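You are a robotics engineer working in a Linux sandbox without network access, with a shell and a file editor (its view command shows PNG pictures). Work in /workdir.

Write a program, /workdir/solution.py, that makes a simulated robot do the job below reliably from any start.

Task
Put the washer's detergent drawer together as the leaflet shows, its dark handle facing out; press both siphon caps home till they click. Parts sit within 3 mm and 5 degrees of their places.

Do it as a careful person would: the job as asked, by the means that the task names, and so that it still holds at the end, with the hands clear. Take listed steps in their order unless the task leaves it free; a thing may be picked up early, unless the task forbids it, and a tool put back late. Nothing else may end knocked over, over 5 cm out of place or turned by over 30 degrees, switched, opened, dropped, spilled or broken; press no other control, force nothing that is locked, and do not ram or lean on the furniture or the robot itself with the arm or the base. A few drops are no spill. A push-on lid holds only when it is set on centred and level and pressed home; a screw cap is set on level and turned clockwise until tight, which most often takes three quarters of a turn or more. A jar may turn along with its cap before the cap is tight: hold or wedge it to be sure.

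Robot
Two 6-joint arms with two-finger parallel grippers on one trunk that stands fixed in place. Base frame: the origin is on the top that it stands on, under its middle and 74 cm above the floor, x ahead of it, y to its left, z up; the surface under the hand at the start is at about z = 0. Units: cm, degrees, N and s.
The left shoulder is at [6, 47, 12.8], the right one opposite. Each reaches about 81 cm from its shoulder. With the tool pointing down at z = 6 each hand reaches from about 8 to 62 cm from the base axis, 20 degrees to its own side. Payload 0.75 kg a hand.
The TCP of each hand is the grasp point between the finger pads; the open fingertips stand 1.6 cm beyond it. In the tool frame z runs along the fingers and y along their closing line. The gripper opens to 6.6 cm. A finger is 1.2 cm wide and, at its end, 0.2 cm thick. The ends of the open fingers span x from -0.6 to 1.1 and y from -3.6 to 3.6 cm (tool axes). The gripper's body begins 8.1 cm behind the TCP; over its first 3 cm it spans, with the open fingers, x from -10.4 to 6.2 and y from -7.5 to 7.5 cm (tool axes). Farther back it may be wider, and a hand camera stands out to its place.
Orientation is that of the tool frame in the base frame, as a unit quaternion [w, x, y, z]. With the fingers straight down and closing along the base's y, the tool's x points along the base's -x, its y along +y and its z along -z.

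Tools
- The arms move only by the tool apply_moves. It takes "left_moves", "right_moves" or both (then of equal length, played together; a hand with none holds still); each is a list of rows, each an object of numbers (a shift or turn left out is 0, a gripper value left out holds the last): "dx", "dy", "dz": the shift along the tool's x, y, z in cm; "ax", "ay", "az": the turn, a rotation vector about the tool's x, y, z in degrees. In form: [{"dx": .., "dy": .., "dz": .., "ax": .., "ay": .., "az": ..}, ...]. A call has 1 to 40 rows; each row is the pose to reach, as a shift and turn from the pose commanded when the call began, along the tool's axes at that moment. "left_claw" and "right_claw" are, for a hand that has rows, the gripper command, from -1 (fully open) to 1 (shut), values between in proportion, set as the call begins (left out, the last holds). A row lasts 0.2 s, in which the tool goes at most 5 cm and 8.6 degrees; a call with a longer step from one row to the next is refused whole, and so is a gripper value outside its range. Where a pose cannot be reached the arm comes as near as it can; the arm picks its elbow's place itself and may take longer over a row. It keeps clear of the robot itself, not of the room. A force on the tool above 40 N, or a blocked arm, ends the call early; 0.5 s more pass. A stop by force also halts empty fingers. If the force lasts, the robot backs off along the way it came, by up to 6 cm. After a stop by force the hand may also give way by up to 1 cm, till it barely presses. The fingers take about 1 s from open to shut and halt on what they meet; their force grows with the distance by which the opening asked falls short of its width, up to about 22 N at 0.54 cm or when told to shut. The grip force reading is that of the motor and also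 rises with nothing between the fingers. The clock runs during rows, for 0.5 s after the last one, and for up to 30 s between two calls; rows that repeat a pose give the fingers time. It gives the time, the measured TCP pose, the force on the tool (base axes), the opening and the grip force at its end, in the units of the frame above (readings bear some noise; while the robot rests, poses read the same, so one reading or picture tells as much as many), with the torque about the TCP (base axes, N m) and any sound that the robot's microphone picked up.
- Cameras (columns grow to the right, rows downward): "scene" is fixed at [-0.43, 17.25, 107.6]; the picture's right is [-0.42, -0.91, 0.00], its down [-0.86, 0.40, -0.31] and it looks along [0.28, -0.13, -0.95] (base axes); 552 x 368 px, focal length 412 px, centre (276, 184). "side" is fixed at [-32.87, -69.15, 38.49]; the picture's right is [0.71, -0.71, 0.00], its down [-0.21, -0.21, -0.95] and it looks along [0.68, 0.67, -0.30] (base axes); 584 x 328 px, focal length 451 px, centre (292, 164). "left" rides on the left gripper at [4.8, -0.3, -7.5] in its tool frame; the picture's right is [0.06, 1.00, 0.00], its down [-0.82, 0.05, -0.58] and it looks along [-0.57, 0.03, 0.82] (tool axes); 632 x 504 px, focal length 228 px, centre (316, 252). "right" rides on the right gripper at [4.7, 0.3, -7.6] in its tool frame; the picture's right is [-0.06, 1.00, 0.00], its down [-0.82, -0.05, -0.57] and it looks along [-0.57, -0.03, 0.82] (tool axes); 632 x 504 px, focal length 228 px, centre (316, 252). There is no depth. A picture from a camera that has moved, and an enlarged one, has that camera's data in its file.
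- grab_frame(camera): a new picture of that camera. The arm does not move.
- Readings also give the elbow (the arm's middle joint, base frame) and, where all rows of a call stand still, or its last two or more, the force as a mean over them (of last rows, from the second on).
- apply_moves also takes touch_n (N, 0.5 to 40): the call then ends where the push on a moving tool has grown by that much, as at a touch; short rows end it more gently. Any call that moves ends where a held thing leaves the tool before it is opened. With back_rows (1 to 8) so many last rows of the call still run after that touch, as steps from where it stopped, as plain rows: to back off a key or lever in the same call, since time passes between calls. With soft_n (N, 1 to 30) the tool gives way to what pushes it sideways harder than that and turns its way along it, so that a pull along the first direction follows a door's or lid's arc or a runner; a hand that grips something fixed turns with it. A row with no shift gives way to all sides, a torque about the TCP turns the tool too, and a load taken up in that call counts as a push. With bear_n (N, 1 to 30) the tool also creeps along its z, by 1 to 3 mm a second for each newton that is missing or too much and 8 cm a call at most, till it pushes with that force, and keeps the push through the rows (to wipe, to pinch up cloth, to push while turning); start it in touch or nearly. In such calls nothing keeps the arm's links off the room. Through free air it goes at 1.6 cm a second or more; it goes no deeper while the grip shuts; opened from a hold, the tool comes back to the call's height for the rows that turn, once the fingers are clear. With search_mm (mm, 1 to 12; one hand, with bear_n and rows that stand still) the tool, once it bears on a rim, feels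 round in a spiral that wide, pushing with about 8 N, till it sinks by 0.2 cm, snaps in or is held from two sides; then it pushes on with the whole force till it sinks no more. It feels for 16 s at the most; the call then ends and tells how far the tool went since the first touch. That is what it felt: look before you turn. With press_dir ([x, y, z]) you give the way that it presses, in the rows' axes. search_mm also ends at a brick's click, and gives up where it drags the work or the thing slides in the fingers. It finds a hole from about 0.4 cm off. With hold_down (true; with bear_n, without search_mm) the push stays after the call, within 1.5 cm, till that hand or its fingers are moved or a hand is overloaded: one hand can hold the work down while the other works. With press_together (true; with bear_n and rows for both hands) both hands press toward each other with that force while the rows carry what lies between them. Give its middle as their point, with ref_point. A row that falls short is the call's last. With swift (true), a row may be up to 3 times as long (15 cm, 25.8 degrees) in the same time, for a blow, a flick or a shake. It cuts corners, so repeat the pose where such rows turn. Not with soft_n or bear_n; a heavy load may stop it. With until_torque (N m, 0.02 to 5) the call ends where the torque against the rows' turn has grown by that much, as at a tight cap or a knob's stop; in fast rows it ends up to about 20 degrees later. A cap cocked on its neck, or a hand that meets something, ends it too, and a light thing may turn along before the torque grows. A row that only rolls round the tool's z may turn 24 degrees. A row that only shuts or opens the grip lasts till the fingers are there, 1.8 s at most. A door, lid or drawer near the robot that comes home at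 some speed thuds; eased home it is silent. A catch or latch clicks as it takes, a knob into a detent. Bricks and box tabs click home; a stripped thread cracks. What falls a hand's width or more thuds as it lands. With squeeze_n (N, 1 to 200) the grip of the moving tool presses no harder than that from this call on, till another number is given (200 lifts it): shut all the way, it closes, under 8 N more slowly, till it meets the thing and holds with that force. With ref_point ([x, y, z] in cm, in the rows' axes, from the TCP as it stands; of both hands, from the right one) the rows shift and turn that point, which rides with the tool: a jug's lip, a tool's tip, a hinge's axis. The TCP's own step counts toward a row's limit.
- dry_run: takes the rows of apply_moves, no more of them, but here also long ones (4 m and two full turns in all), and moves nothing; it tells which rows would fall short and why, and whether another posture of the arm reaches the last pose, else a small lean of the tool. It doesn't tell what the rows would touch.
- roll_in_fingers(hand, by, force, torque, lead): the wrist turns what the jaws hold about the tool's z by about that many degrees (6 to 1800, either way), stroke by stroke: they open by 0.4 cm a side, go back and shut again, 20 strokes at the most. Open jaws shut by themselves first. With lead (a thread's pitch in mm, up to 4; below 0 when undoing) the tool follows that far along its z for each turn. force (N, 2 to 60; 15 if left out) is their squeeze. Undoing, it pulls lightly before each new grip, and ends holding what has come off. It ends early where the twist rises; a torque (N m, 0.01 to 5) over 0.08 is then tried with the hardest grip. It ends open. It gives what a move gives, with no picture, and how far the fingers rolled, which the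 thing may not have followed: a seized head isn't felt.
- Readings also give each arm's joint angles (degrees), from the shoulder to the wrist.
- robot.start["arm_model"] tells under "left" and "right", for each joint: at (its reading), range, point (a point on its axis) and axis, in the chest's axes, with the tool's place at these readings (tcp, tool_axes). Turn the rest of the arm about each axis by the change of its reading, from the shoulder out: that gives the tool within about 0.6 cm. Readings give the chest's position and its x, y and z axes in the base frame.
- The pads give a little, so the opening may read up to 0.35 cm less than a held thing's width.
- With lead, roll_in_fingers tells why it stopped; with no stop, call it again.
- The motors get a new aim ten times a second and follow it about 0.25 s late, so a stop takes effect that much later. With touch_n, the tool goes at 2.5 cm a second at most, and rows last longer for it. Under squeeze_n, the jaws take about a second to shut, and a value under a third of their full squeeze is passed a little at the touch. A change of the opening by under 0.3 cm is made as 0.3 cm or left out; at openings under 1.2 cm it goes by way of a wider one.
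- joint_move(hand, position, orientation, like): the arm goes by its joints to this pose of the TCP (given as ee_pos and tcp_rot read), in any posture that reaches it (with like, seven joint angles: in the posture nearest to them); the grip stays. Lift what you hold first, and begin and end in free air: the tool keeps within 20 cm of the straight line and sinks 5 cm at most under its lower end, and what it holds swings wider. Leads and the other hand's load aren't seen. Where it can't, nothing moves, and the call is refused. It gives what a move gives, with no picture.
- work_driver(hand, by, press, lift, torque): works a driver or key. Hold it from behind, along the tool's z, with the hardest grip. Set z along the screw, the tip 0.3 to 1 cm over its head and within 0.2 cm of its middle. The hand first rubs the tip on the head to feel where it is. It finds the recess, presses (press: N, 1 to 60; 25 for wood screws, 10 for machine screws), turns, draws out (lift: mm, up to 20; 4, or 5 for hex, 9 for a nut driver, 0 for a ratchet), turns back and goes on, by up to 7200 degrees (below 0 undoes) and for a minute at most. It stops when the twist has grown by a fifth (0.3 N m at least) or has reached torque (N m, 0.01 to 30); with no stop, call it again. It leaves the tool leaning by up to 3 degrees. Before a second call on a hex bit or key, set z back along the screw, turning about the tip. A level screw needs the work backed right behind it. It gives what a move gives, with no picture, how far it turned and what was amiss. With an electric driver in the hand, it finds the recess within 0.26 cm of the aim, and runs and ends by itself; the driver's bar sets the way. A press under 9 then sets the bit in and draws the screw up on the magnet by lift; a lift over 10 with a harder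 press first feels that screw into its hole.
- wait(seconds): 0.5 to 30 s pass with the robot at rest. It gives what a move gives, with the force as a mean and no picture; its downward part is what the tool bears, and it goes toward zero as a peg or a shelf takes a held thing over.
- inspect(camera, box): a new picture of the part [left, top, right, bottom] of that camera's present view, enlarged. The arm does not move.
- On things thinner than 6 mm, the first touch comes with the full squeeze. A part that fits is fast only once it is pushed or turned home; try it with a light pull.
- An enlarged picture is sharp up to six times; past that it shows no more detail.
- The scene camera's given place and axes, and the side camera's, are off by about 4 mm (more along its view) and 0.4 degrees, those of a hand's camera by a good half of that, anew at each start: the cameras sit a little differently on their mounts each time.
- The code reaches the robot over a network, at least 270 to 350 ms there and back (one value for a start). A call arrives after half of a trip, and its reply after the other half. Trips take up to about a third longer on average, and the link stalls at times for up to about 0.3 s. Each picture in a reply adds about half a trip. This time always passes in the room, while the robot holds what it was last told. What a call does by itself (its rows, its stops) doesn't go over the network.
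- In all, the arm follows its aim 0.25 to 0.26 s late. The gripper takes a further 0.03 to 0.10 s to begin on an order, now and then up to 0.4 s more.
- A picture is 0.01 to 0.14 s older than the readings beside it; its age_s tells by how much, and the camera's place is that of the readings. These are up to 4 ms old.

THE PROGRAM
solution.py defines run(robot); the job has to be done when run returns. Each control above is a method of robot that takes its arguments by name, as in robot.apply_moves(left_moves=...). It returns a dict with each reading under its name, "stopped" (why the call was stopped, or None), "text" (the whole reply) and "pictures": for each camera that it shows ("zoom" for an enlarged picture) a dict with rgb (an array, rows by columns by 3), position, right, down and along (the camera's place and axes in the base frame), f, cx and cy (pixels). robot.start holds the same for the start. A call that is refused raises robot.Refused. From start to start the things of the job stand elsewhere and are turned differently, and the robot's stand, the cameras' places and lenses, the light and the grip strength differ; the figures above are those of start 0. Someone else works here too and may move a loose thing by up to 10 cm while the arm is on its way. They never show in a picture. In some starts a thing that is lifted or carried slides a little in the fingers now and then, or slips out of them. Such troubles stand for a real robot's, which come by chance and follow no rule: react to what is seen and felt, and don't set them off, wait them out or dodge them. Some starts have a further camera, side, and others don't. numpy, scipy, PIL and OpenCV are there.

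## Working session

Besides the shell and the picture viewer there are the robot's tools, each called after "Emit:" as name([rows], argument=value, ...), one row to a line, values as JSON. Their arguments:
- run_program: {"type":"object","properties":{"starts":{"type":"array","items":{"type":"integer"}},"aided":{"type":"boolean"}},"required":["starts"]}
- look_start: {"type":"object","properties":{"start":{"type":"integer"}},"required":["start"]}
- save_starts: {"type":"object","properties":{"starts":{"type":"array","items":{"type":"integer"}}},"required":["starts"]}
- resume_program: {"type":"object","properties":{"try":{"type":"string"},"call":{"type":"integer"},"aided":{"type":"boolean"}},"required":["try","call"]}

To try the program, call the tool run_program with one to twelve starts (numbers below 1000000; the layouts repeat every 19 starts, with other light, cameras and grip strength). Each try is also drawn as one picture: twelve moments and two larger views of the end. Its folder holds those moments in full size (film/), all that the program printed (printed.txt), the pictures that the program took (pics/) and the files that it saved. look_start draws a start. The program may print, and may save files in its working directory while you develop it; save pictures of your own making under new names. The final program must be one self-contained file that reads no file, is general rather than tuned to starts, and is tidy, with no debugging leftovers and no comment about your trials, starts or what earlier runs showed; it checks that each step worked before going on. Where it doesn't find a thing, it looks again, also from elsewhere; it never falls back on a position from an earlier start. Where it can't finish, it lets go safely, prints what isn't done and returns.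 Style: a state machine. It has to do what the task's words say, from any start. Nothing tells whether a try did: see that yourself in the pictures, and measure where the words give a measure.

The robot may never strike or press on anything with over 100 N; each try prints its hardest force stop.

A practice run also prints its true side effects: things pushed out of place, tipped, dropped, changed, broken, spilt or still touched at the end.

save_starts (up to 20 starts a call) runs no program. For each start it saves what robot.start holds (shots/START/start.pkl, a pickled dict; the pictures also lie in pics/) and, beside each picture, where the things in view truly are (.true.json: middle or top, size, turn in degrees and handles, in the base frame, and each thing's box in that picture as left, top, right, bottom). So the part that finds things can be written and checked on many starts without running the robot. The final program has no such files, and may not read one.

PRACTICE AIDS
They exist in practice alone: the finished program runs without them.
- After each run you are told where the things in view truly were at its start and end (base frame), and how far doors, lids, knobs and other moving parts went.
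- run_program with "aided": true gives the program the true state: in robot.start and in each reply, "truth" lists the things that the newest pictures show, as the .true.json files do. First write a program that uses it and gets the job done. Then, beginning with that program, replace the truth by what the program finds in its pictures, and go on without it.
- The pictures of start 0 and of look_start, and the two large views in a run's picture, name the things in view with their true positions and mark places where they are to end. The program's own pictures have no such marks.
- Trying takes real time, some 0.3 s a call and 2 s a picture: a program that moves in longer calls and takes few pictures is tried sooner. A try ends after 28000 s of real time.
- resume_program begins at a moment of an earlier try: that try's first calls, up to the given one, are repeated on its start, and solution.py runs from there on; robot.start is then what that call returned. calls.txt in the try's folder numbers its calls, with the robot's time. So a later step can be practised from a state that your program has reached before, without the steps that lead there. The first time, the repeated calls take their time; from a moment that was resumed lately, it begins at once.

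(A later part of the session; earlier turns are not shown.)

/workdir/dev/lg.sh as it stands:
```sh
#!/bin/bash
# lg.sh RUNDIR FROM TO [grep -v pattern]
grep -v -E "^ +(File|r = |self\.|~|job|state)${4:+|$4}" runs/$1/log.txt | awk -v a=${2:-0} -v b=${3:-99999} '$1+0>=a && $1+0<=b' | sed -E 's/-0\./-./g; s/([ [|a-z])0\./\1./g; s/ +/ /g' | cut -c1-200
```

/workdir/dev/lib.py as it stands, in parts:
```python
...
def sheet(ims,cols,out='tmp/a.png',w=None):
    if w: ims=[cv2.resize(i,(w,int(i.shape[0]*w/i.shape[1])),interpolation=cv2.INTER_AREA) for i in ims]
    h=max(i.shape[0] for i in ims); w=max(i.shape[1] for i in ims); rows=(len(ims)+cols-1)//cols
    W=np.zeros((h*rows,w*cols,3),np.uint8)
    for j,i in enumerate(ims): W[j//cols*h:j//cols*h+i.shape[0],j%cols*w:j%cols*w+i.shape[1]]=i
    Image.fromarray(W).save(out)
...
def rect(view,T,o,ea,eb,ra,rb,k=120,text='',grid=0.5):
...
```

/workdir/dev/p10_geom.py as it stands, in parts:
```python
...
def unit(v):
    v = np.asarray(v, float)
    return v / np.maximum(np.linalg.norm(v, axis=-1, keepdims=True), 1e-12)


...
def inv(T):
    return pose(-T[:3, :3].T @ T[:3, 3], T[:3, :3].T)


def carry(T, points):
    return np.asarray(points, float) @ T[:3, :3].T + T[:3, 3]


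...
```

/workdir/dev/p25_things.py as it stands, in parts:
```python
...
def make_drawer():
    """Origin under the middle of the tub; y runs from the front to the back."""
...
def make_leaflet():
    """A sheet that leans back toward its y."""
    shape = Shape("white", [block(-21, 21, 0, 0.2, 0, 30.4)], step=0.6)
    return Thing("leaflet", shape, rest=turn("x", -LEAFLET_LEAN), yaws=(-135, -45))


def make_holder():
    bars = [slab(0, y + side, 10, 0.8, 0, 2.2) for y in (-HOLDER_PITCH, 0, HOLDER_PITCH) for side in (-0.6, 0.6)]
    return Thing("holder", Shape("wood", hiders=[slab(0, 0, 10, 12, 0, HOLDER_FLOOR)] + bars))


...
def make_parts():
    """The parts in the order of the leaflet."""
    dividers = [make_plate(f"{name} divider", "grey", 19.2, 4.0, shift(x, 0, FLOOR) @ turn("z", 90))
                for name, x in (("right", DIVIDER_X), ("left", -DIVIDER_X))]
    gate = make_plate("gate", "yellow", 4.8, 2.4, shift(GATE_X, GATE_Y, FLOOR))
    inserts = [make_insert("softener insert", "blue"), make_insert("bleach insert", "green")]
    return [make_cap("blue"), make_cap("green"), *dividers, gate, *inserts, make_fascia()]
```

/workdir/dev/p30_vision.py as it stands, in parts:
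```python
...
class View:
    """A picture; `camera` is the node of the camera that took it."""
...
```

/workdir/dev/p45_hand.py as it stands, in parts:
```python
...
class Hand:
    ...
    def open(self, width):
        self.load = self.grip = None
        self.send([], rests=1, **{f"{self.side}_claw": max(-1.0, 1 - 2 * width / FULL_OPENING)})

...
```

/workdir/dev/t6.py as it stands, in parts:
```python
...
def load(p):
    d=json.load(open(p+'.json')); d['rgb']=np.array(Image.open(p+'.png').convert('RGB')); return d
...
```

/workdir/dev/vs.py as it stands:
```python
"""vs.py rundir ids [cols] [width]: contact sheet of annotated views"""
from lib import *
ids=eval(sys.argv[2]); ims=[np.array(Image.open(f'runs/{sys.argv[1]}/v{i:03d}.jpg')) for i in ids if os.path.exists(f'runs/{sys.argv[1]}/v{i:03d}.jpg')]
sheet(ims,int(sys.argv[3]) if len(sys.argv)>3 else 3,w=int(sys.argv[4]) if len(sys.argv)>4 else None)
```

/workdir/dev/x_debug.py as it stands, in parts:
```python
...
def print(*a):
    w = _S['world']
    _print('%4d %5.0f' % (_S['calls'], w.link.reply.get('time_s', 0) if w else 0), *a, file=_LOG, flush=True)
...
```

```bash
cd /workdir && cp solution.py dev/old_020.py; for s in 0 5 13 6 17 14; do echo "== $s"; dev/lg.sh 020_start$s 0 9999 'at \[|confirm|learn|look_at|observe|examine| take ' | awk '{$2=""; print}' | sed -E 's/ cost.*//; s/ [0-9]+:[lr] .*//' | awk '{ if ($2=="lower") printf " %s", $3; else printf "\n%s", $0 }' | cut -c1-170; echo; done
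```

```text
== 0

43  TAKE park blue cap left
65  TAKE seat blue cap left .92
110  reply apply_moves {'heard': 'snap'} None
111  press True
117  TAKE park green cap right
137  TAKE seat green cap right .84
179  reply apply_moves {'heard': 'snap'} None
180  press True
184  TAKE seat right divider left .87 .15 -.04
262  TAKE seat left divider left 3.38 .10
310  TAKE seat gate left -.05
348  TAKE seat softener insert right 3.38
381  Setback: the drawer is not where it was.
395  reply apply_moves {'right hand out of reach, approached as far as the arm can': "row 20 (row 20: the arm would meet the robot's body; short by .1 cm and 3.0 degrees)
395  Setback: the right arm was stopped: right hand out of reach, approached as far as the arm can.
403  reply apply_moves {'right hand out of reach, approached as far as the arm can': "row 40 (row 40: the arm would meet the robot's body; short by .7 cm and 1.0 degrees)
403  Setback: the right arm was stopped: right hand out of reach, approached as far as the arm can.
409  reply apply_moves {'right hand out of reach, approached as far as the arm can': "row 40 (row 40: the arm would meet the robot's body; short by .9 cm and 2.0 degrees)
409  Setback: the right arm was stopped: right hand out of reach, approached as far as the arm can.
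415  reply apply_moves {'right hand out of reach, approached as far as the arm can': "row 40 (row 40: the arm would meet the robot's body; short by 1.0 cm and 2.0 degrees
415  Setback: the right arm was stopped: right hand out of reach, approached as far as the arm can.
421  reply apply_moves {'right hand out of reach, approached as far as the arm can': "row 40 (row 40: the arm would meet the robot's body; short by 1.0 cm and 2.0 degrees
421  Setback: the right arm was stopped: right hand out of reach, approached as far as the arm can.
427  reply apply_moves {'right hand out of reach, approached as far as the arm can': "row 39 (row 39: the arm would meet the robot's body; short by .5 cm and 1.0 degrees)
427  Setback: the right arm was stopped: right hand out of reach, approached as far as the arm can.
433  reply apply_moves {'right hand out of reach, approached as far as the arm can': "row 40 (row 40: the arm would meet the robot's body; short by .9 cm and 2.0 degrees)
433  Setback: the right arm was stopped: right hand out of reach, approached as far as the arm can.
433 
433  calls 433 real 1197 seated 5

== 5

45  TAKE park blue cap right
48  Setback: the blue cap is not where it was.
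56  TAKE park blue cap right
80  TAKE seat blue cap right .97
122  reply apply_moves {'heard': 'snap'} None
123  press True
129  TAKE park green cap right
150  TAKE seat green cap right .91
188  reply apply_moves {'heard': 'snap'} None
189  press True
196  TAKE seat right divider left 1.85 1.93 1.98 2.81 4.24 4.62 4.33 4.41 4.49 4.40 4.37 4.40 4.42 4.37
377  Setback: the right divider does not go in.
390  Setback: the right divider is not to be seen.
403  Setback: the right divider is not to be seen.
404  reply apply_moves {'left hand out of reach, approached as far as the arm can': "row 1 (row 1: the arm would meet the robot's body; short by .7 cm and 1.0 degrees)"} 
404  Setback: the left arm was stopped: left hand out of reach, approached as far as the arm can.
405  reply apply_moves {'left hand out of reach, approached as far as the arm can': "row 1 (row 1: the arm would meet the robot's body; short by .8 cm and 1.0 degrees)"} 
405  Setback: the left arm was stopped: left hand out of reach, approached as far as the arm can.
406  reply apply_moves {'left hand out of reach, approached as far as the arm can': "row 1 (row 1: the arm would meet the robot's body; short by 1.2 cm and 1.0 degrees)"}
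406  Setback: the left arm was stopped: left hand out of reach, approached as far as the arm can.
407  reply apply_moves {'left hand out of reach, approached as far as the arm can': "row 1 (row 1: the arm would meet the robot's body; short by 1.1 cm and 1.0 degrees)"}
407  Setback: the left arm was stopped: left hand out of reach, approached as far as the arm can.
407 
407  calls 407 real 1135 seated 2

== 13

44  TAKE park blue cap left
66  TAKE seat blue cap left 3.23 .83
118  reply apply_moves {'heard': 'snap'} None
119  press True
125  TAKE park green cap right
145  TAKE seat green cap right .93
183  reply apply_moves {'heard': 'snap'} None
184  press True
190  TAKE shove drawer left
211  TAKE seat right divider left 2.22
245  Setback: the left arm cannot reach its aim.
245  Setback: the left arm cannot reach its aim.
245  Setback: the left arm cannot reach its aim.
245  Setback: the left arm cannot reach its aim.
245  Setback: the left arm cannot reach its aim.
245  Setback: the left arm cannot reach its aim.
245  Setback: the left arm cannot reach its aim.
245  Setback: the left arm cannot reach its aim.
245 
245  calls 245 real 619 seated 2

== 6

48  TAKE park fascia right
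70  TAKE seat blue cap right .84
112  reply apply_moves {'heard': 'snap'} None
113  press True
119  TAKE park green cap right
144  TAKE seat green cap right 3.17 .99
195  reply apply_moves {'heard': 'snap'} None
196  press True
200  TAKE seat right divider left -.11
249  TAKE seat left divider left 2.84 -.09
308  TAKE seat gate left -.03
344  TAKE seat softener insert right -.13
390  TAKE seat bleach insert right -.13
442  TAKE seat fascia right 3.96 3.96 .18
494  Setback: the drawer is not where it was. 3.95 3.90 3.96 3.92 .16
570 
570  calls 570 real 1421 seated 8

== 17

46  TAKE seat blue cap right 1.01
90  reply apply_moves {'heard': 'snap'} None
91  press True
97  TAKE seat green cap right 1.11
142  reply apply_moves {'heard': 'snap'} None
143  press True
147  TAKE seat right divider left -.07
185  TAKE seat left divider left 2.10 -.02
232  TAKE seat gate left 3.64 .81 .09
295  TAKE seat softener insert right -.01
343  TAKE seat bleach insert right .67 -.06
398  TAKE seat fascia right 1.00 .15
447 
447  calls 447 real 1145 seated 8

== 14

46  TAKE seat blue cap right 3.12 3.56 1.03
126  reply apply_moves {'heard': 'snap'} None
127  press True
133  TAKE park green cap right
155  TAKE seat green cap right .89
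197  reply apply_moves {'heard': 'snap'} None
198  press True
202  TAKE seat right divider left 4.00 -.03
250  TAKE seat left divider left -.00
291  TAKE seat gate left 3.59 .13
341  TAKE seat softener insert right 5.69 -.07
388  TAKE seat bleach insert right .00
428  TAKE seat fascia right 3.99 .33
481 
481  calls 481 real 1255 seated 8
```

```bash
cd /workdir && dev/lg.sh 020_start5 196 262 'confirm|learn' | cut -d' ' -f1,3- | cut -c1-150; echo; dev/lg.sh 020_start13 186 245 'confirm|learn|Setback|!!' | cut -d' ' -f1,3- | cut -c1-150
```

```text
 461 TAKE seat right divider left cost .3 lean 12>12
 472 look_at right divider [ 36.6 19.8 170.5] drift [-.06 .06 -.04|-.1 -.0 .0] 78:l ri.77
 474 look_at right divider [ 36.6 19.7 170.1] drift [-.09 .05 -.10|-.0 -.0 -.0] 79:l ri.78
 484 take opening .21 slip [-.05 .00 .07|.0 -.0 .0] 
 498 at [.05 .11 6.51|.8 .1 -.1] [-5. 8. -3.]
 506 observe [.40 .17 6.31|2.2 -2.8 -.2] grip [-.15 .04 -.04|1.3 2.9 -.3] drift [-.03 -.04 .08|-.0 .1 .1] 80:l dr.97 ri.83 | 81:r dr.94 ri.79
 508 at [-.31 -.49 5.82|-.4 .0 -1.0] [ 6. -10. 2.]
 511 at [.20 .18 4.70|.4 -.3 .3] [ 1. -3. 1.]
 511 observe [.26 .16 4.72|-.2 -.3 .5] grip [-.11 .01 -.04|.7 2.9 -.1] drift [-.05 -.04 .08|-.0 .1 -.0] 82:l dr.95 ri.70 | 83:r dr.95 ri.73
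 513 at [-.38 -.46 5.47|-.6 .2 -.7] [-2. 6. -2.]
 516 at [-.07 .00 4.47|.0 .1 -.2] [ 2. -3. 2.]
 518 at [.10 .09 3.27|-.3 -.0 .2] [ 3. -4. 5.]
 520 at [.20 .03 2.33|-.6 -.4 .1] [ 2. -1. 5.]
 522 at [.43 -.11 1.70|-1.0 -.8 .1] [ 2. -4. 16.]
 525 at [.48 -.11 1.69|-1.0 -1.0 .1] [ 2. -3. 14.]
 525 lower 1.85 
 526 at [-.36 -.37 3.21|.1 .3 -1.0] [-5. 6. -2.]
 529 at [-.05 -.05 3.05|-.3 -.1 .1] [ 4. -6. .]
 529 observe [-.92 .03 3.01|.7 14.4 -.2] grip [.58 .06 -.19|1.7 -11.7 -.4] drift [-.05 -.02 .06|-.1 .0 -.1] 84:l dr.94 ri.74 | 85:r dr.94 ri.75
 534 at [.04 -.12 3.57|-.4 -.3 -.3] [ 5. -6. 3.]
 536 at [.06 -.17 3.08|-.6 -.6 -.4] [ 2. -3. 4.]
 538 at [-.32 -.17 2.98|.2 -.1 -1.0] [-3. 6. .]
 540 at [-.15 -.12 2.45|-.4 .2 .1] [ . -1. 4.]
 541 at [-.27 -.11 2.81|.3 .4 -.5] [ . 2. -4.]
 544 at [-.04 -.08 2.25|-.0 .2 .1] [-. -1. 3.]
 546 at [.37 -.16 1.77|-.6 -.7 .1] [ 1. -2. 14.]
 548 at [.52 -.28 1.76|-.9 -1.1 -.1] [ 2. -1. 16.]
 548 lower 1.93 
 550 at [-.53 -.28 3.27|.1 .7 -1.0] [ 1. 2. -4.]
 552 at [-.08 -.03 2.65|.1 .1 .0] [ . -2. 2.]
 552 observe [-1.02 -.04 2.46|.3 14.7 -1.0] grip [1.23 .08 -.28|1.5 -26.3 -1.3] drift [-.01 -.01 .10|-.1 .0 -.1] 86:l dr.98 ri.66 | 87:r dr.96 ri.66
 558 at [.18 .21 3.21|.0 .0 .3] [ 3. -7. -1.]
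 560 at [.18 .04 2.71|-.4 -.3 .2] [ 2. -. 5.]
 562 at [.25 .26 3.00|.3 -.1 .3] [-. . -4.]
 564 at [.14 .05 2.52|-.0 -.3 .1] [2. 1. 4.]
 566 at [.06 .21 3.07|.0 .3 .2] [ 1. . -3.]
 568 at [.08 .01 2.38|.2 -.3 .0] [1. . 4.]
 570 at [.30 -.18 1.75|-.0 -.8 -.2] [ . -1. 9.]
 573 at [.40 -.31 1.77|-.2 -1.3 -.4] [ . -. 14.]
 573 lower 1.98 
 575 at [.04 .06 3.61|.0 .1 .2] [ 1. -1. -3.]
 577 at [-.08 -.03 2.62|.3 .2 -.1] [ . -1. 2.]
 577 observe [-1.16 -.07 2.43|-1.2 15.7 -.1] grip [1.83 .01 -.19|.2 -41.8 -.4] drift [.06 .03 .12|-.2 .0 .0] 88:l dr.94 ri.59 | 89:r dr.94 ri.66
 582 at [.17 .10 3.28|-.1 .3 .2] [ 2. -1. 5.]
 584 at [.34 .09 2.73|-.1 -.6 .2] [ 2. -2. 7.]
 586 at [.23 .27 3.03|.1 .1 .4] [-. 1. -3.]
 588 at [-.04 -.03 2.67|.1 .1 -.3] [ 1. -. 7.]
 590 at [.27 .23 3.04|-.0 .1 .3] [-. 1. -4.]
 592 at [.13 -.05 2.70|.1 -.4 -.1] [1. . 9.]
 594 at [.15 .04 3.11|.2 .0 .2] [-1. 1. -3.]
 596 at [.09 -.01 2.69|.1 -.3 -.0] [ 1. -1. 9.]
 598 at [.13 .17 3.22|-.3 -.1 .6] [ 1. 1. -4.]
 600 at [-.03 -.07 2.63|-.0 -.1 -.2] [ 1. . 10.]
 603 at [.22 -.38 2.64|-.7 -.9 -.9] [ . 2. 18.]

 438 TAKE shove drawer left cost 1.5 lean 0>0
 454 look_at drawer [ 34.4 -5.6 -83.4] drift [-.01 .00 .17|-.0 .0 -.0] 72:l dr.89
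 456 look_at drawer [ 34.4 -5.7 -83.5] drift [-.02 .02 .25|-.1 .0 -.0] 73:l dr.90
 466 take opening .27 slip [.10 .00 -.06|.0 -.2 .0] 
 483 TAKE seat right divider left cost .9 lean 12>12
 493 look_at right divider [ 30.4 17.9 145.4] drift [-.03 .06 -.01|-.0 -.0 -.0] 79:l ri.82
 495 look_at right divider [ 30.4 17.8 145.3] drift [-.03 .07 -.01|-.0 -.0 -.0] 80:l ri.82
 505 take opening .20 slip [.07 .00 -.07|.0 -.1 .0] 
 516 at [-.08 .23 6.24|1.3 .1 -.2] [ 2. -4. 2.]
 524 observe [-.23 .37 5.66|2.2 -.2 -.4] grip [.18 .04 -.11|-.4 -.5 -.3] drift [-.10 .06 .25|.2 -.0 .0] 81:l dr.97 ri.78 | 82:r dr.97 ri.84
 528 at [.38 .07 5.57|.1 -.5 .1] [ 4. -8. .]
 530 at [-.06 -.04 4.90|.1 -.0 .3] [ 5. -12. 2.]
 530 observe [-.12 -.03 4.91|.0 .1 .6] grip [.18 .06 -.09|-.3 -.3 -.1] drift [-.14 .05 .26|.2 .0 -.0] 83:l dr.98 ri.72 | 84:r dr.97 ri.79
 533 at [.50 .08 5.89|-.5 -.8 -.1] [ 3. -6. .]
 535 at [-.00 .12 4.22|.2 .1 .2] [ 2. -2. 2.]
 537 at [.34 .26 5.34|.2 -.4 -.4] [-5. 10. -3.]
 539 at [-.01 .14 4.03|.4 .3 .3] [. 2. 2.]
 540 at [.29 .23 5.18|.3 -.3 -.3] [-4. 11. -2.]
 543 at [-.00 -.00 4.58|.2 -.1 -.2] [ 3. -6. 1.]
 545 at [.02 -.20 3.92|-.6 -.5 -.1] [ 4. -10. 5.]
 548 at [-.12 -.21 3.50|-.6 -.5 -.1] [ 4. -9. 2.]
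 550 at [-.21 -.39 2.35|-.9 -.6 -.2] [ 3. -8. 4.]
 552 at [-.20 -.37 2.12|-.9 -.6 -.2] [ 2. -8. 3.]
 552 lower 2.22 
 554 at [-.13 -.08 3.46|-.1 .8 -.3] [-3. 7. -1.]
 557 at [.04 .06 3.17|-.0 -.1 .0] [ 5. -11. 1.]
 557 observe [1.24 .30 3.12|-1.6 -10.9 .2] grip [.06 .38 -.33|1.3 -11.2 .2] drift [-.28 -.05 .23|.3 -.0 -.3] 85:l dr.87 ri.39 | 86:r dr.98 ri.81
 557 
 557 calls 245 real 619 seated 2
```

```bash
cd /workdir && python dev/vs.py 020_start5 "82,83,84,85" 2 800
```

```text
(no output)
```

View /workdir/tmp/a.png

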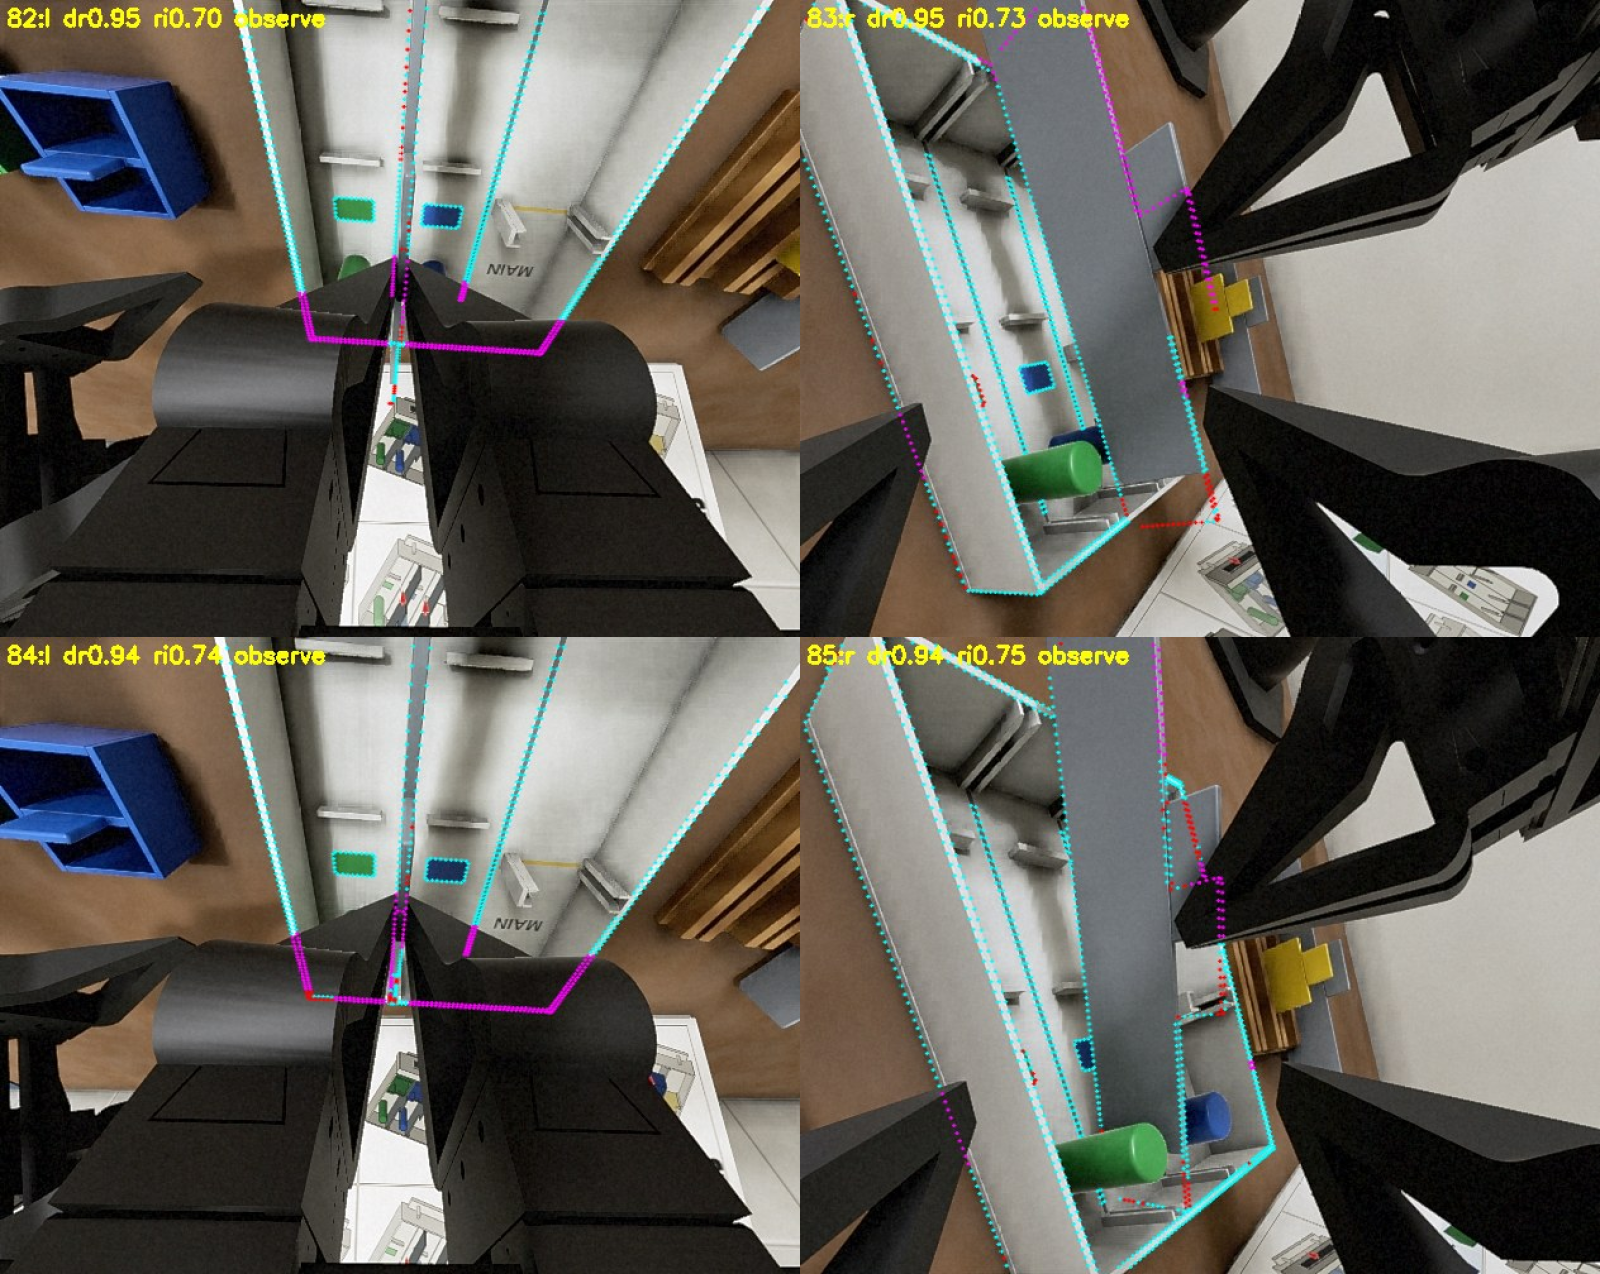

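```bash
cd /workdir && dev/lg.sh 020_start0 366 403 'confirm|learn' | cut -d' ' -f1,3- | cut -c1-330; grep -h "out of reach, app" runs/020_start0/log.txt | grep reply | head -2 | cut -c100-600;  dev/lg.sh 020_start6 470 500 'confirm|learn' | cut -d' ' -f1,3- | cut -c1-150; python - <<'E'
import pickle,numpy as np
np.set_printoptions(precision=0,suppress=True)
for s in (0,5):
    K=pickle.load(open(f'runs/020_start{s}/views.pkl','rb'))
    for n in list(K)[-5:]: print(s,n,K[n]['call'],K[n]['q'])
E
python dev/vs.py 020_start0 "range(118,128)" 4 480
```

```text
 771 observe [.19 .03 6.77|-.6 -.1 -.1] grip [.00 .02 .12|.6 .1 -.1] drift [.18 .03 .34|.4 .2 -.1] 119:r dr.75 so.86 | 120:l dr.87 so.87
 773 at [.31 .15 6.54|-.1 -.5 -.6] [ 4. 5. -.]
 776 at [-.03 .05 6.25|.2 -.0 -.3] [2. . .]
 777 at [.40 .08 6.74|-.3 -.8 -.9] [ . 1. -3.]
 780 at [-.05 -.09 6.22|-.1 .1 .6] [1. . 2.]
 781 at [.36 .29 6.77|-.0 -.2 -.7] [ 1. 1. -3.]
 783 at [.09 -.04 6.29|-.2 -.0 -.1] [-. . 2.]
 786 at [-.14 .05 5.45|.3 .6 -.2] [-. -1. 12.]
 788 at [-.10 .25 4.60|.6 .7 -.3] [ 1. -3. 11.]
 790 at [.01 .33 4.04|.5 .5 -.2] [ 2. -3. 9.]
 792 at [-.25 .45 3.38|1.1 1.3 -.3] [ 1. -2. 15.]
 795 at [-.23 .43 3.32|1.1 1.3 -.3] [ 1. -1. 13.]
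 795 lower 3.38 
 797 at [.26 .08 4.80|-.0 -.4 -.9] [ 1. . -2.]
 799 at [.08 .12 4.28|.3 .2 -.2] [-. . 2.]
 799 !! observe the drawer is not where it was 121:r dr.54 so.04 | 122:l dr.09 so.03
 799 Setback: the drawer is not where it was.
 806 at [.20 .15 7.87|.3 -.0 -.4] [ 1. 1. -3.]
 831 at [.10 -.16 8.25|-.3 -1.0 .1] [-2. -4. -1.]
 839 observe [-2.31 -.46 8.87|-6.0 28.3 1.4] grip [-.40 .25 .65|6.9 29.3 -.3] drift [-.01 .04 .42|.5 -.0 -.0] 125:r dr.77 so.85 | 126:l dr.85 so.35
 839 reply apply_moves {'right hand out of reach, approached as far as the arm can': "row 20 (row 20: the arm would meet the robot's body; short by .1 cm and 3.0 degrees)"} None
 846 Setback: the right arm was stopped: right hand out of reach, approached as far as the arm can.
 847 at [-.66 .29 8.72|-2.0 5.5 1.7] [ . . -1.]
 866 reply apply_moves {'right hand out of reach, approached as far as the arm can': "row 40 (row 40: the arm would meet the robot's body; short by .7 cm and 1.0 degrees)"} None
 875 Setback: the right arm was stopped: right hand out of reach, approached as far as the arm can.
20 (row 20: the arm would meet the robot's body; short by 0.1 cm and 3.0 degrees)"} None
40 (row 40: the arm would meet the robot's body; short by 0.7 cm and 1.0 degrees)"} None
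 1006 at [-.02 -.07 4.67|-.3 -.1 .2] [-1. -2. -.]
 1006 observe [.05 .05 4.70|.8 -.7 .1] grip [.13 -.00 -.02|-.5 .6 -.3] drift [-.16 .05 .17|-.1 .0 .1] 148:r dr.76 fa.94 | 149:l dr.86 fa.93
 1009 at [.03 .25 5.04|.2 -.3 -.7] [-. -. -4.]
 1011 at [-.06 -.16 4.43|-.1 .1 .1] [1. 1. 1.]
 1013 at [.30 .37 5.19|-.0 .0 -.7] [-1. . -4.]
 1015 at [-.07 -.09 4.51|-.2 .1 -.1] [. 2. 2.]
 1017 at [.12 .34 5.00|-.0 -.3 -.8] [ . . -4.]
 1019 at [-.06 .05 4.39|.0 -.0 .2] [. 1. 1.]
 1021 at [-.22 .02 3.71|.3 .6 .4] [ . -1. 12.]
 1024 at [-.56 .07 3.70|.4 1.6 .4] [ . . 17.]
 1024 lower 3.96 
 1026 at [.11 .17 5.69|-.1 -.2 -.8] [ 1. 1. -3.]
 1028 at [.04 -.06 4.73|-.2 .0 .1] [-1. -1. -1.]
 1028 observe [.07 -.05 4.73|.1 -.6 .1] grip [.12 -.00 -.00|-.2 1.2 -.1] drift [-.13 .04 .19|-.1 .0 .1] 150:r dr.76 fa.94 | 151:l dr.88 fa.92
 1031 at [.12 .23 4.91|.0 -.3 -.6] [ 1. 3. -2.]
 1034 at [-.14 -.22 4.51|-.2 .1 -.1] [1. . 1.]
 1035 at [-.00 .25 5.20|-.0 .1 -.6] [ . 2. -4.]
 1037 at [.01 -.06 4.49|-.0 .1 -.1] [. 1. 2.]
 1040 at [-.02 -.15 3.22|-.0 .1 .2] [. 2. 2.]
 1042 at [-.09 -.16 1.89|-.2 .0 .3] [-. . 2.]
 1044 at [.01 -.13 .71|-.1 .2 .0] [. 2. 2.]
 1046 at [-.12 -.10 .11|-.1 .4 -.2] [ . -1. 10.]
 1046 lower .18 
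 1046 !! observe the drawer is not where it was 152:r dr.73 fa.86 | 153:l dr.40 fa.29
 1046 Setback: the drawer is not where it was.
 1055 at [-.19 -.06 7.72|.3 .8 -.0] [ . 1. -4.]
0 134 419 [array([  1., -32., 111.,  -3., 100.,   2.]), array([  0., -30., 110.,   1., 100.,  -5.])]
0 135 424 [array([  1., -32., 111.,  -3., 100.,   2.]), array([  1., -30., 109.,   1., 101.,  -4.])]
0 136 425 [array([  1., -32., 111.,  -3., 100.,   2.]), array([  1., -30., 109.,   1., 101.,  -4.])]
0 137 430 [array([  1., -32., 111.,  -3., 100.,   2.]), array([  0., -30., 111.,   1., 100.,  -5.])]
0 138 431 [array([  1., -32., 111.,  -3., 100.,   2.]), array([  0., -30., 111.,   1., 100.,  -5.])]
5 113 390 [array([ 77.,  28.,  92., -72.,  61., 114.]), array([ 26.,  38.,  73.,  59.,  84., -35.])]
5 114 395 [array([ -3., -31., 111.,   2., 100.,  -2.]), array([  1., -29., 109.,  -1., 101.,   3.])]
5 115 396 [array([ -3., -31., 111.,   2., 100.,  -2.]), array([  1., -29., 109.,  -1., 101.,   3.])]
5 116 402 [array([ 77.,  27.,  93., -73.,  61., 114.]), array([27., 37., 78., 61., 81., -7.])]
5 117 403 [array([ 77.,  27.,  93., -73.,  61., 114.]), array([27., 37., 78., 61., 81., -7.])]
```

View /workdir/tmp/a.png

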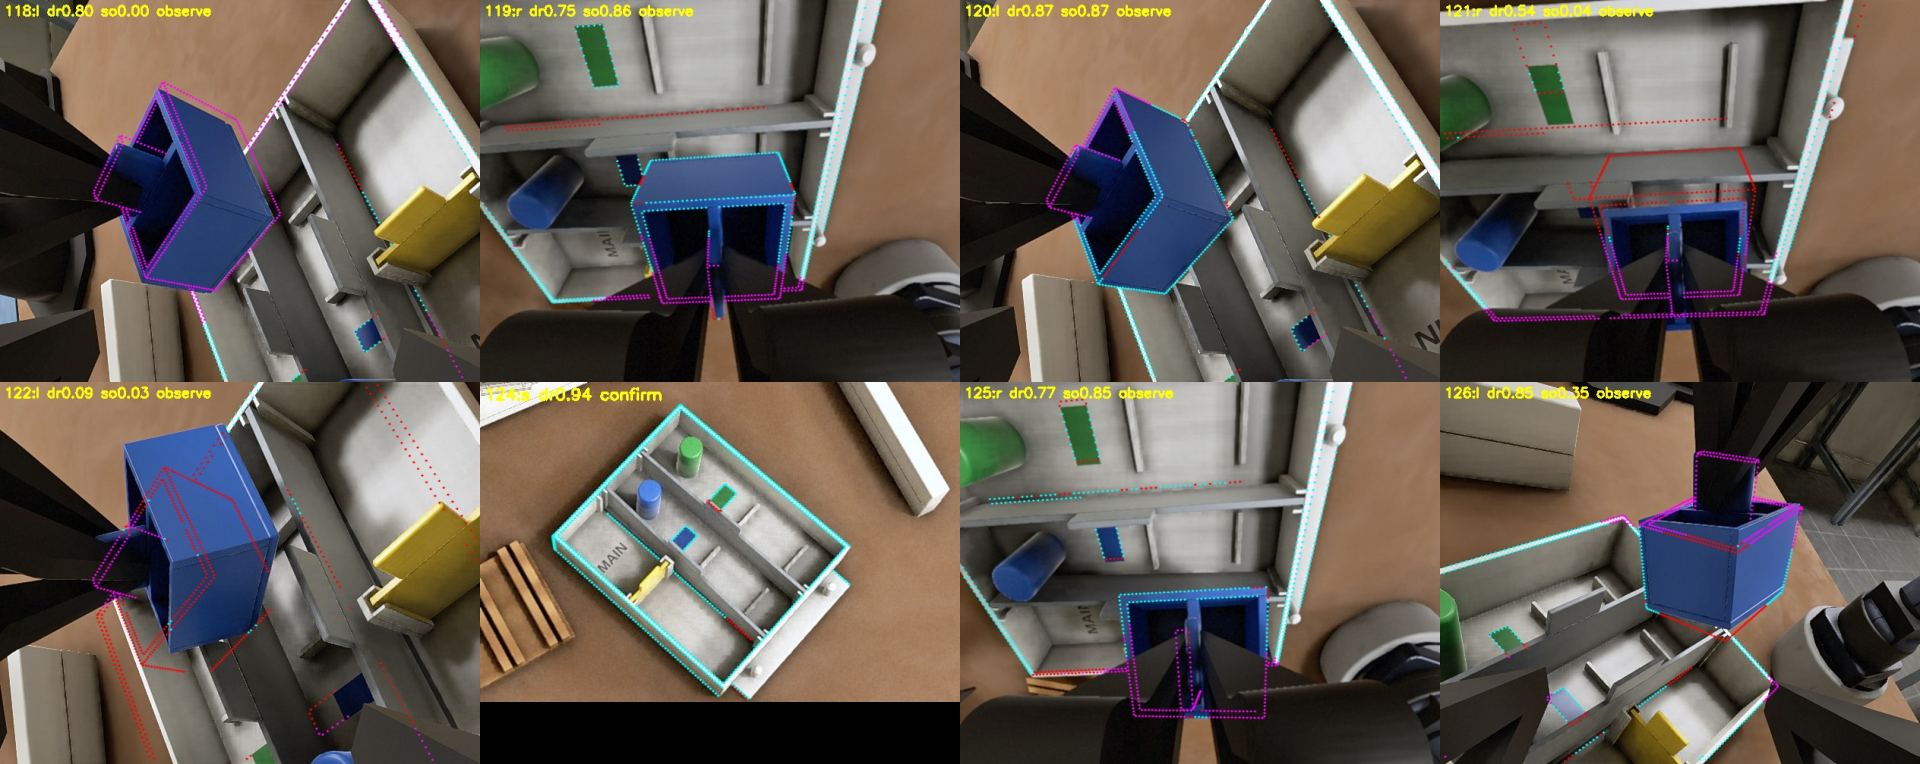

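```bash
cd /workdir && python dev/vs.py 020_start6 "151,152,153" 3 600; ls runs/020_start17/film; python -c "
from PIL import Image
im=Image.open('runs/020_start17/film.png'); print(im.size)
a=Image.open('tmp/a.png'); w,h=im.size; c=im.crop((0,int(h*0.56),w,h)); c=c.resize((1800,int(c.size[1]*1800/w)))
W=Image.new('RGB',(1800,a.size[1]+c.size[1])); W.paste(a,(0,0)); W.paste(c,(0,a.size[1])); W.save('tmp/a.png')"
```

```text
00_0s.png
01_43s.png
02_90s.png
03_140s.png
04_207s.png
05_274s.png
06_339s.png
07_469s.png
08_635s.png
09_732s.png
10_840s.png
11_951s.png
(1280, 1000)
```

View /workdir/tmp/a.png

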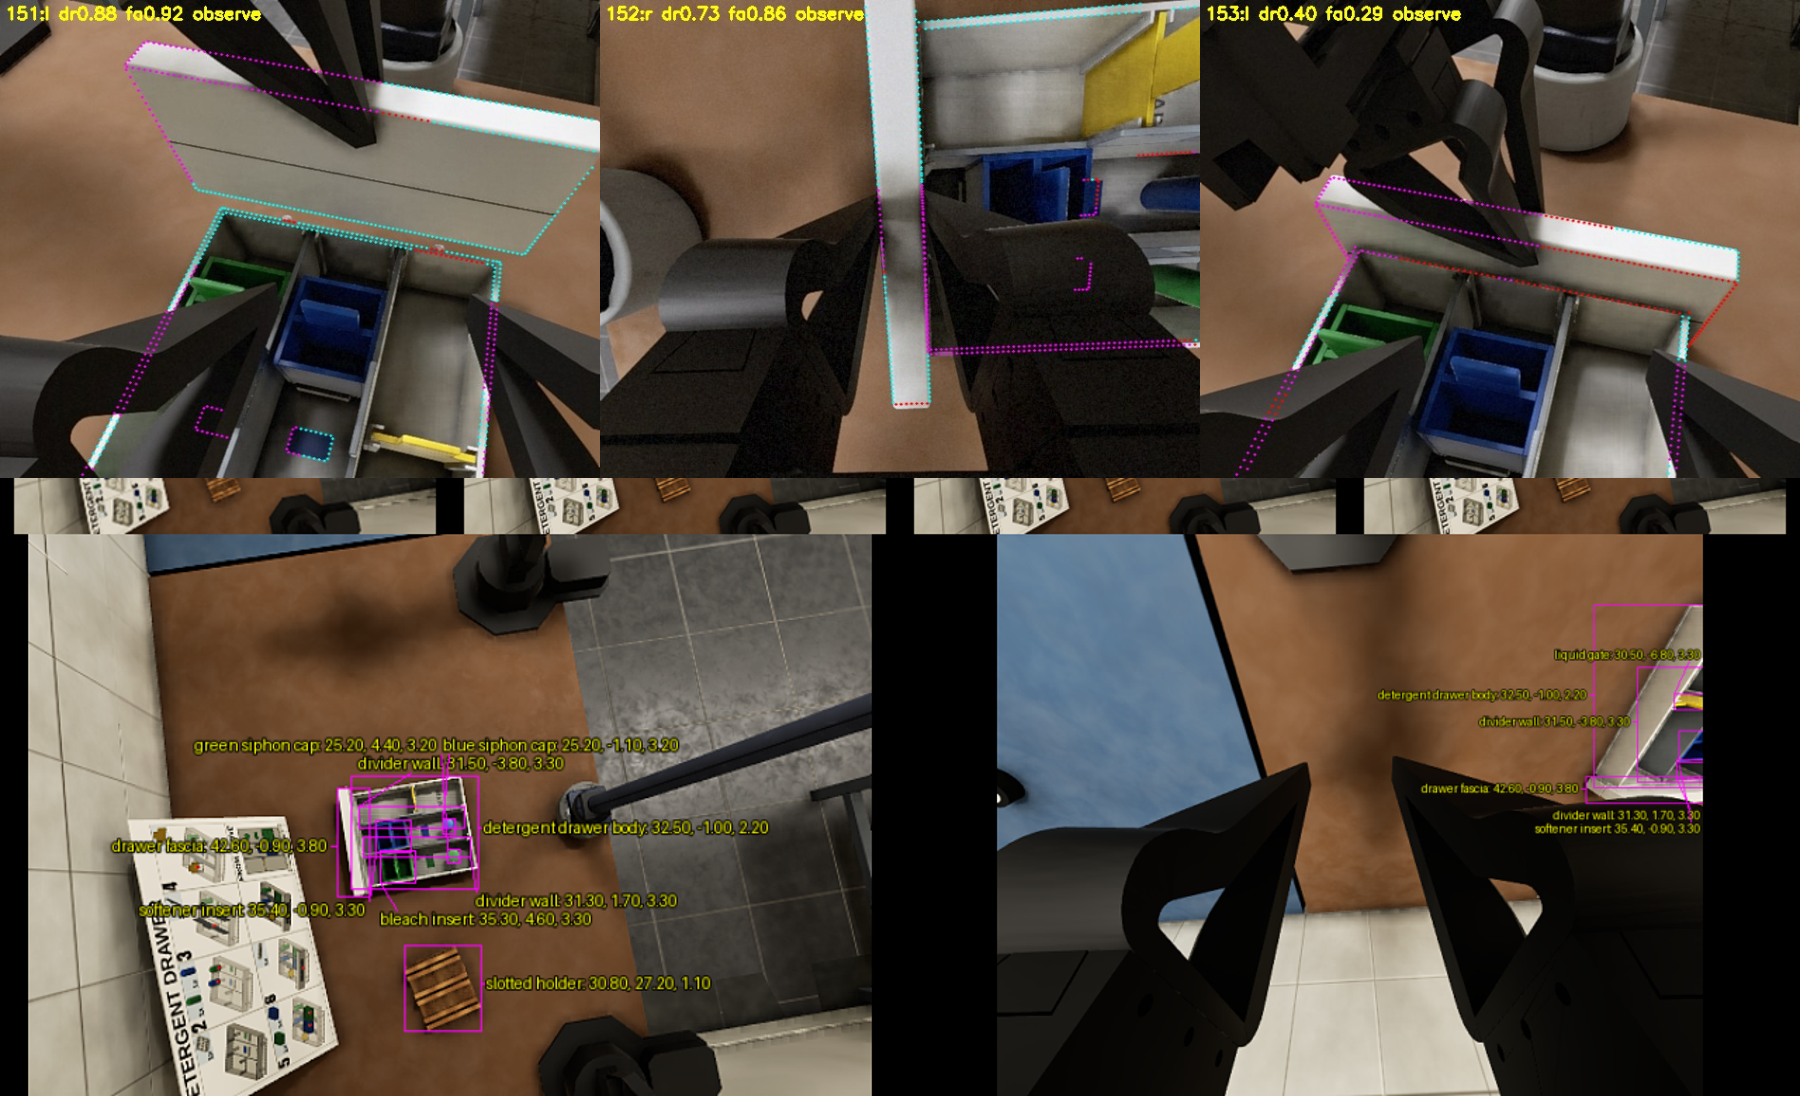

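```bash
cd /workdir && cat > dev/rec.py <<'E'
from lib import *
_K={}
def record(run):
    if run not in _K: _K[run]=pickle.load(open(f'runs/{run}/views.pkl','rb'))
    return _K[run]
def rview(run,n,fitted=True):
    k=record(run)[n]; T=k['fitted'] if fitted and 'fitted' in k else k['camera']
    rgb=cv2.imdecode(k['png'],1)
    v=View(dict(rgb=rgb,f=k['f'],cx=k['centre'][0]+.5,cy=k['centre'][1]+.5,position=T[:3,3],right=T[:3,0],down=T[:3,1],along=T[:3,2]))
    v.blind=np.unpackbits(k['blind'])[:v.blind.size].reshape(v.blind.shape).astype(np.float32); v.k=k
    return v
def rthings(run,n,key='poses'):
    k=record(run)[n]; th={t.name:t for t in [make_drawer(),make_leaflet(),make_holder()]+make_parts()}
    for nm,T in k.get(key,k['before']).items(): th[nm].T=T
    return th
E
cat > dev/t23.py <<'E'
from rec import *
c=[]
for run in ('020_start17','020_start14','020_start6','020_start0','020_start13'):
    for n,k in record(run).items():
        if k['name']!='scene' and 'fitted' in k and k['call']<46:
            e=carry(inv(k['poses']['drawer']),k['fitted'][:3,3])-(0,-12,0)
            c.append((-unit(e)[1]/np.linalg.norm(e),run,n))
c.sort(reverse=True); ims=[]
for _,run,n in c[:2]:
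    v=rview(run,n); T=v.k['poses']['drawer']
    ims.append(rect(v,T,(0,-12.1,0),(1,0,0),(0,0,1),(2.5,8),(-.5,2),140,f'{run} {n} ledge front',0.5))
    ims.append(rect(v,T,(0,-10.95,0),(1,0,0),(0,0,1),(2.5,8),(0,4),140,'peg plane',0.5))
sheet([ims[0],ims[2],ims[1],ims[3]],2)
E
python dev/t23.py
```

```text
(no output)
```

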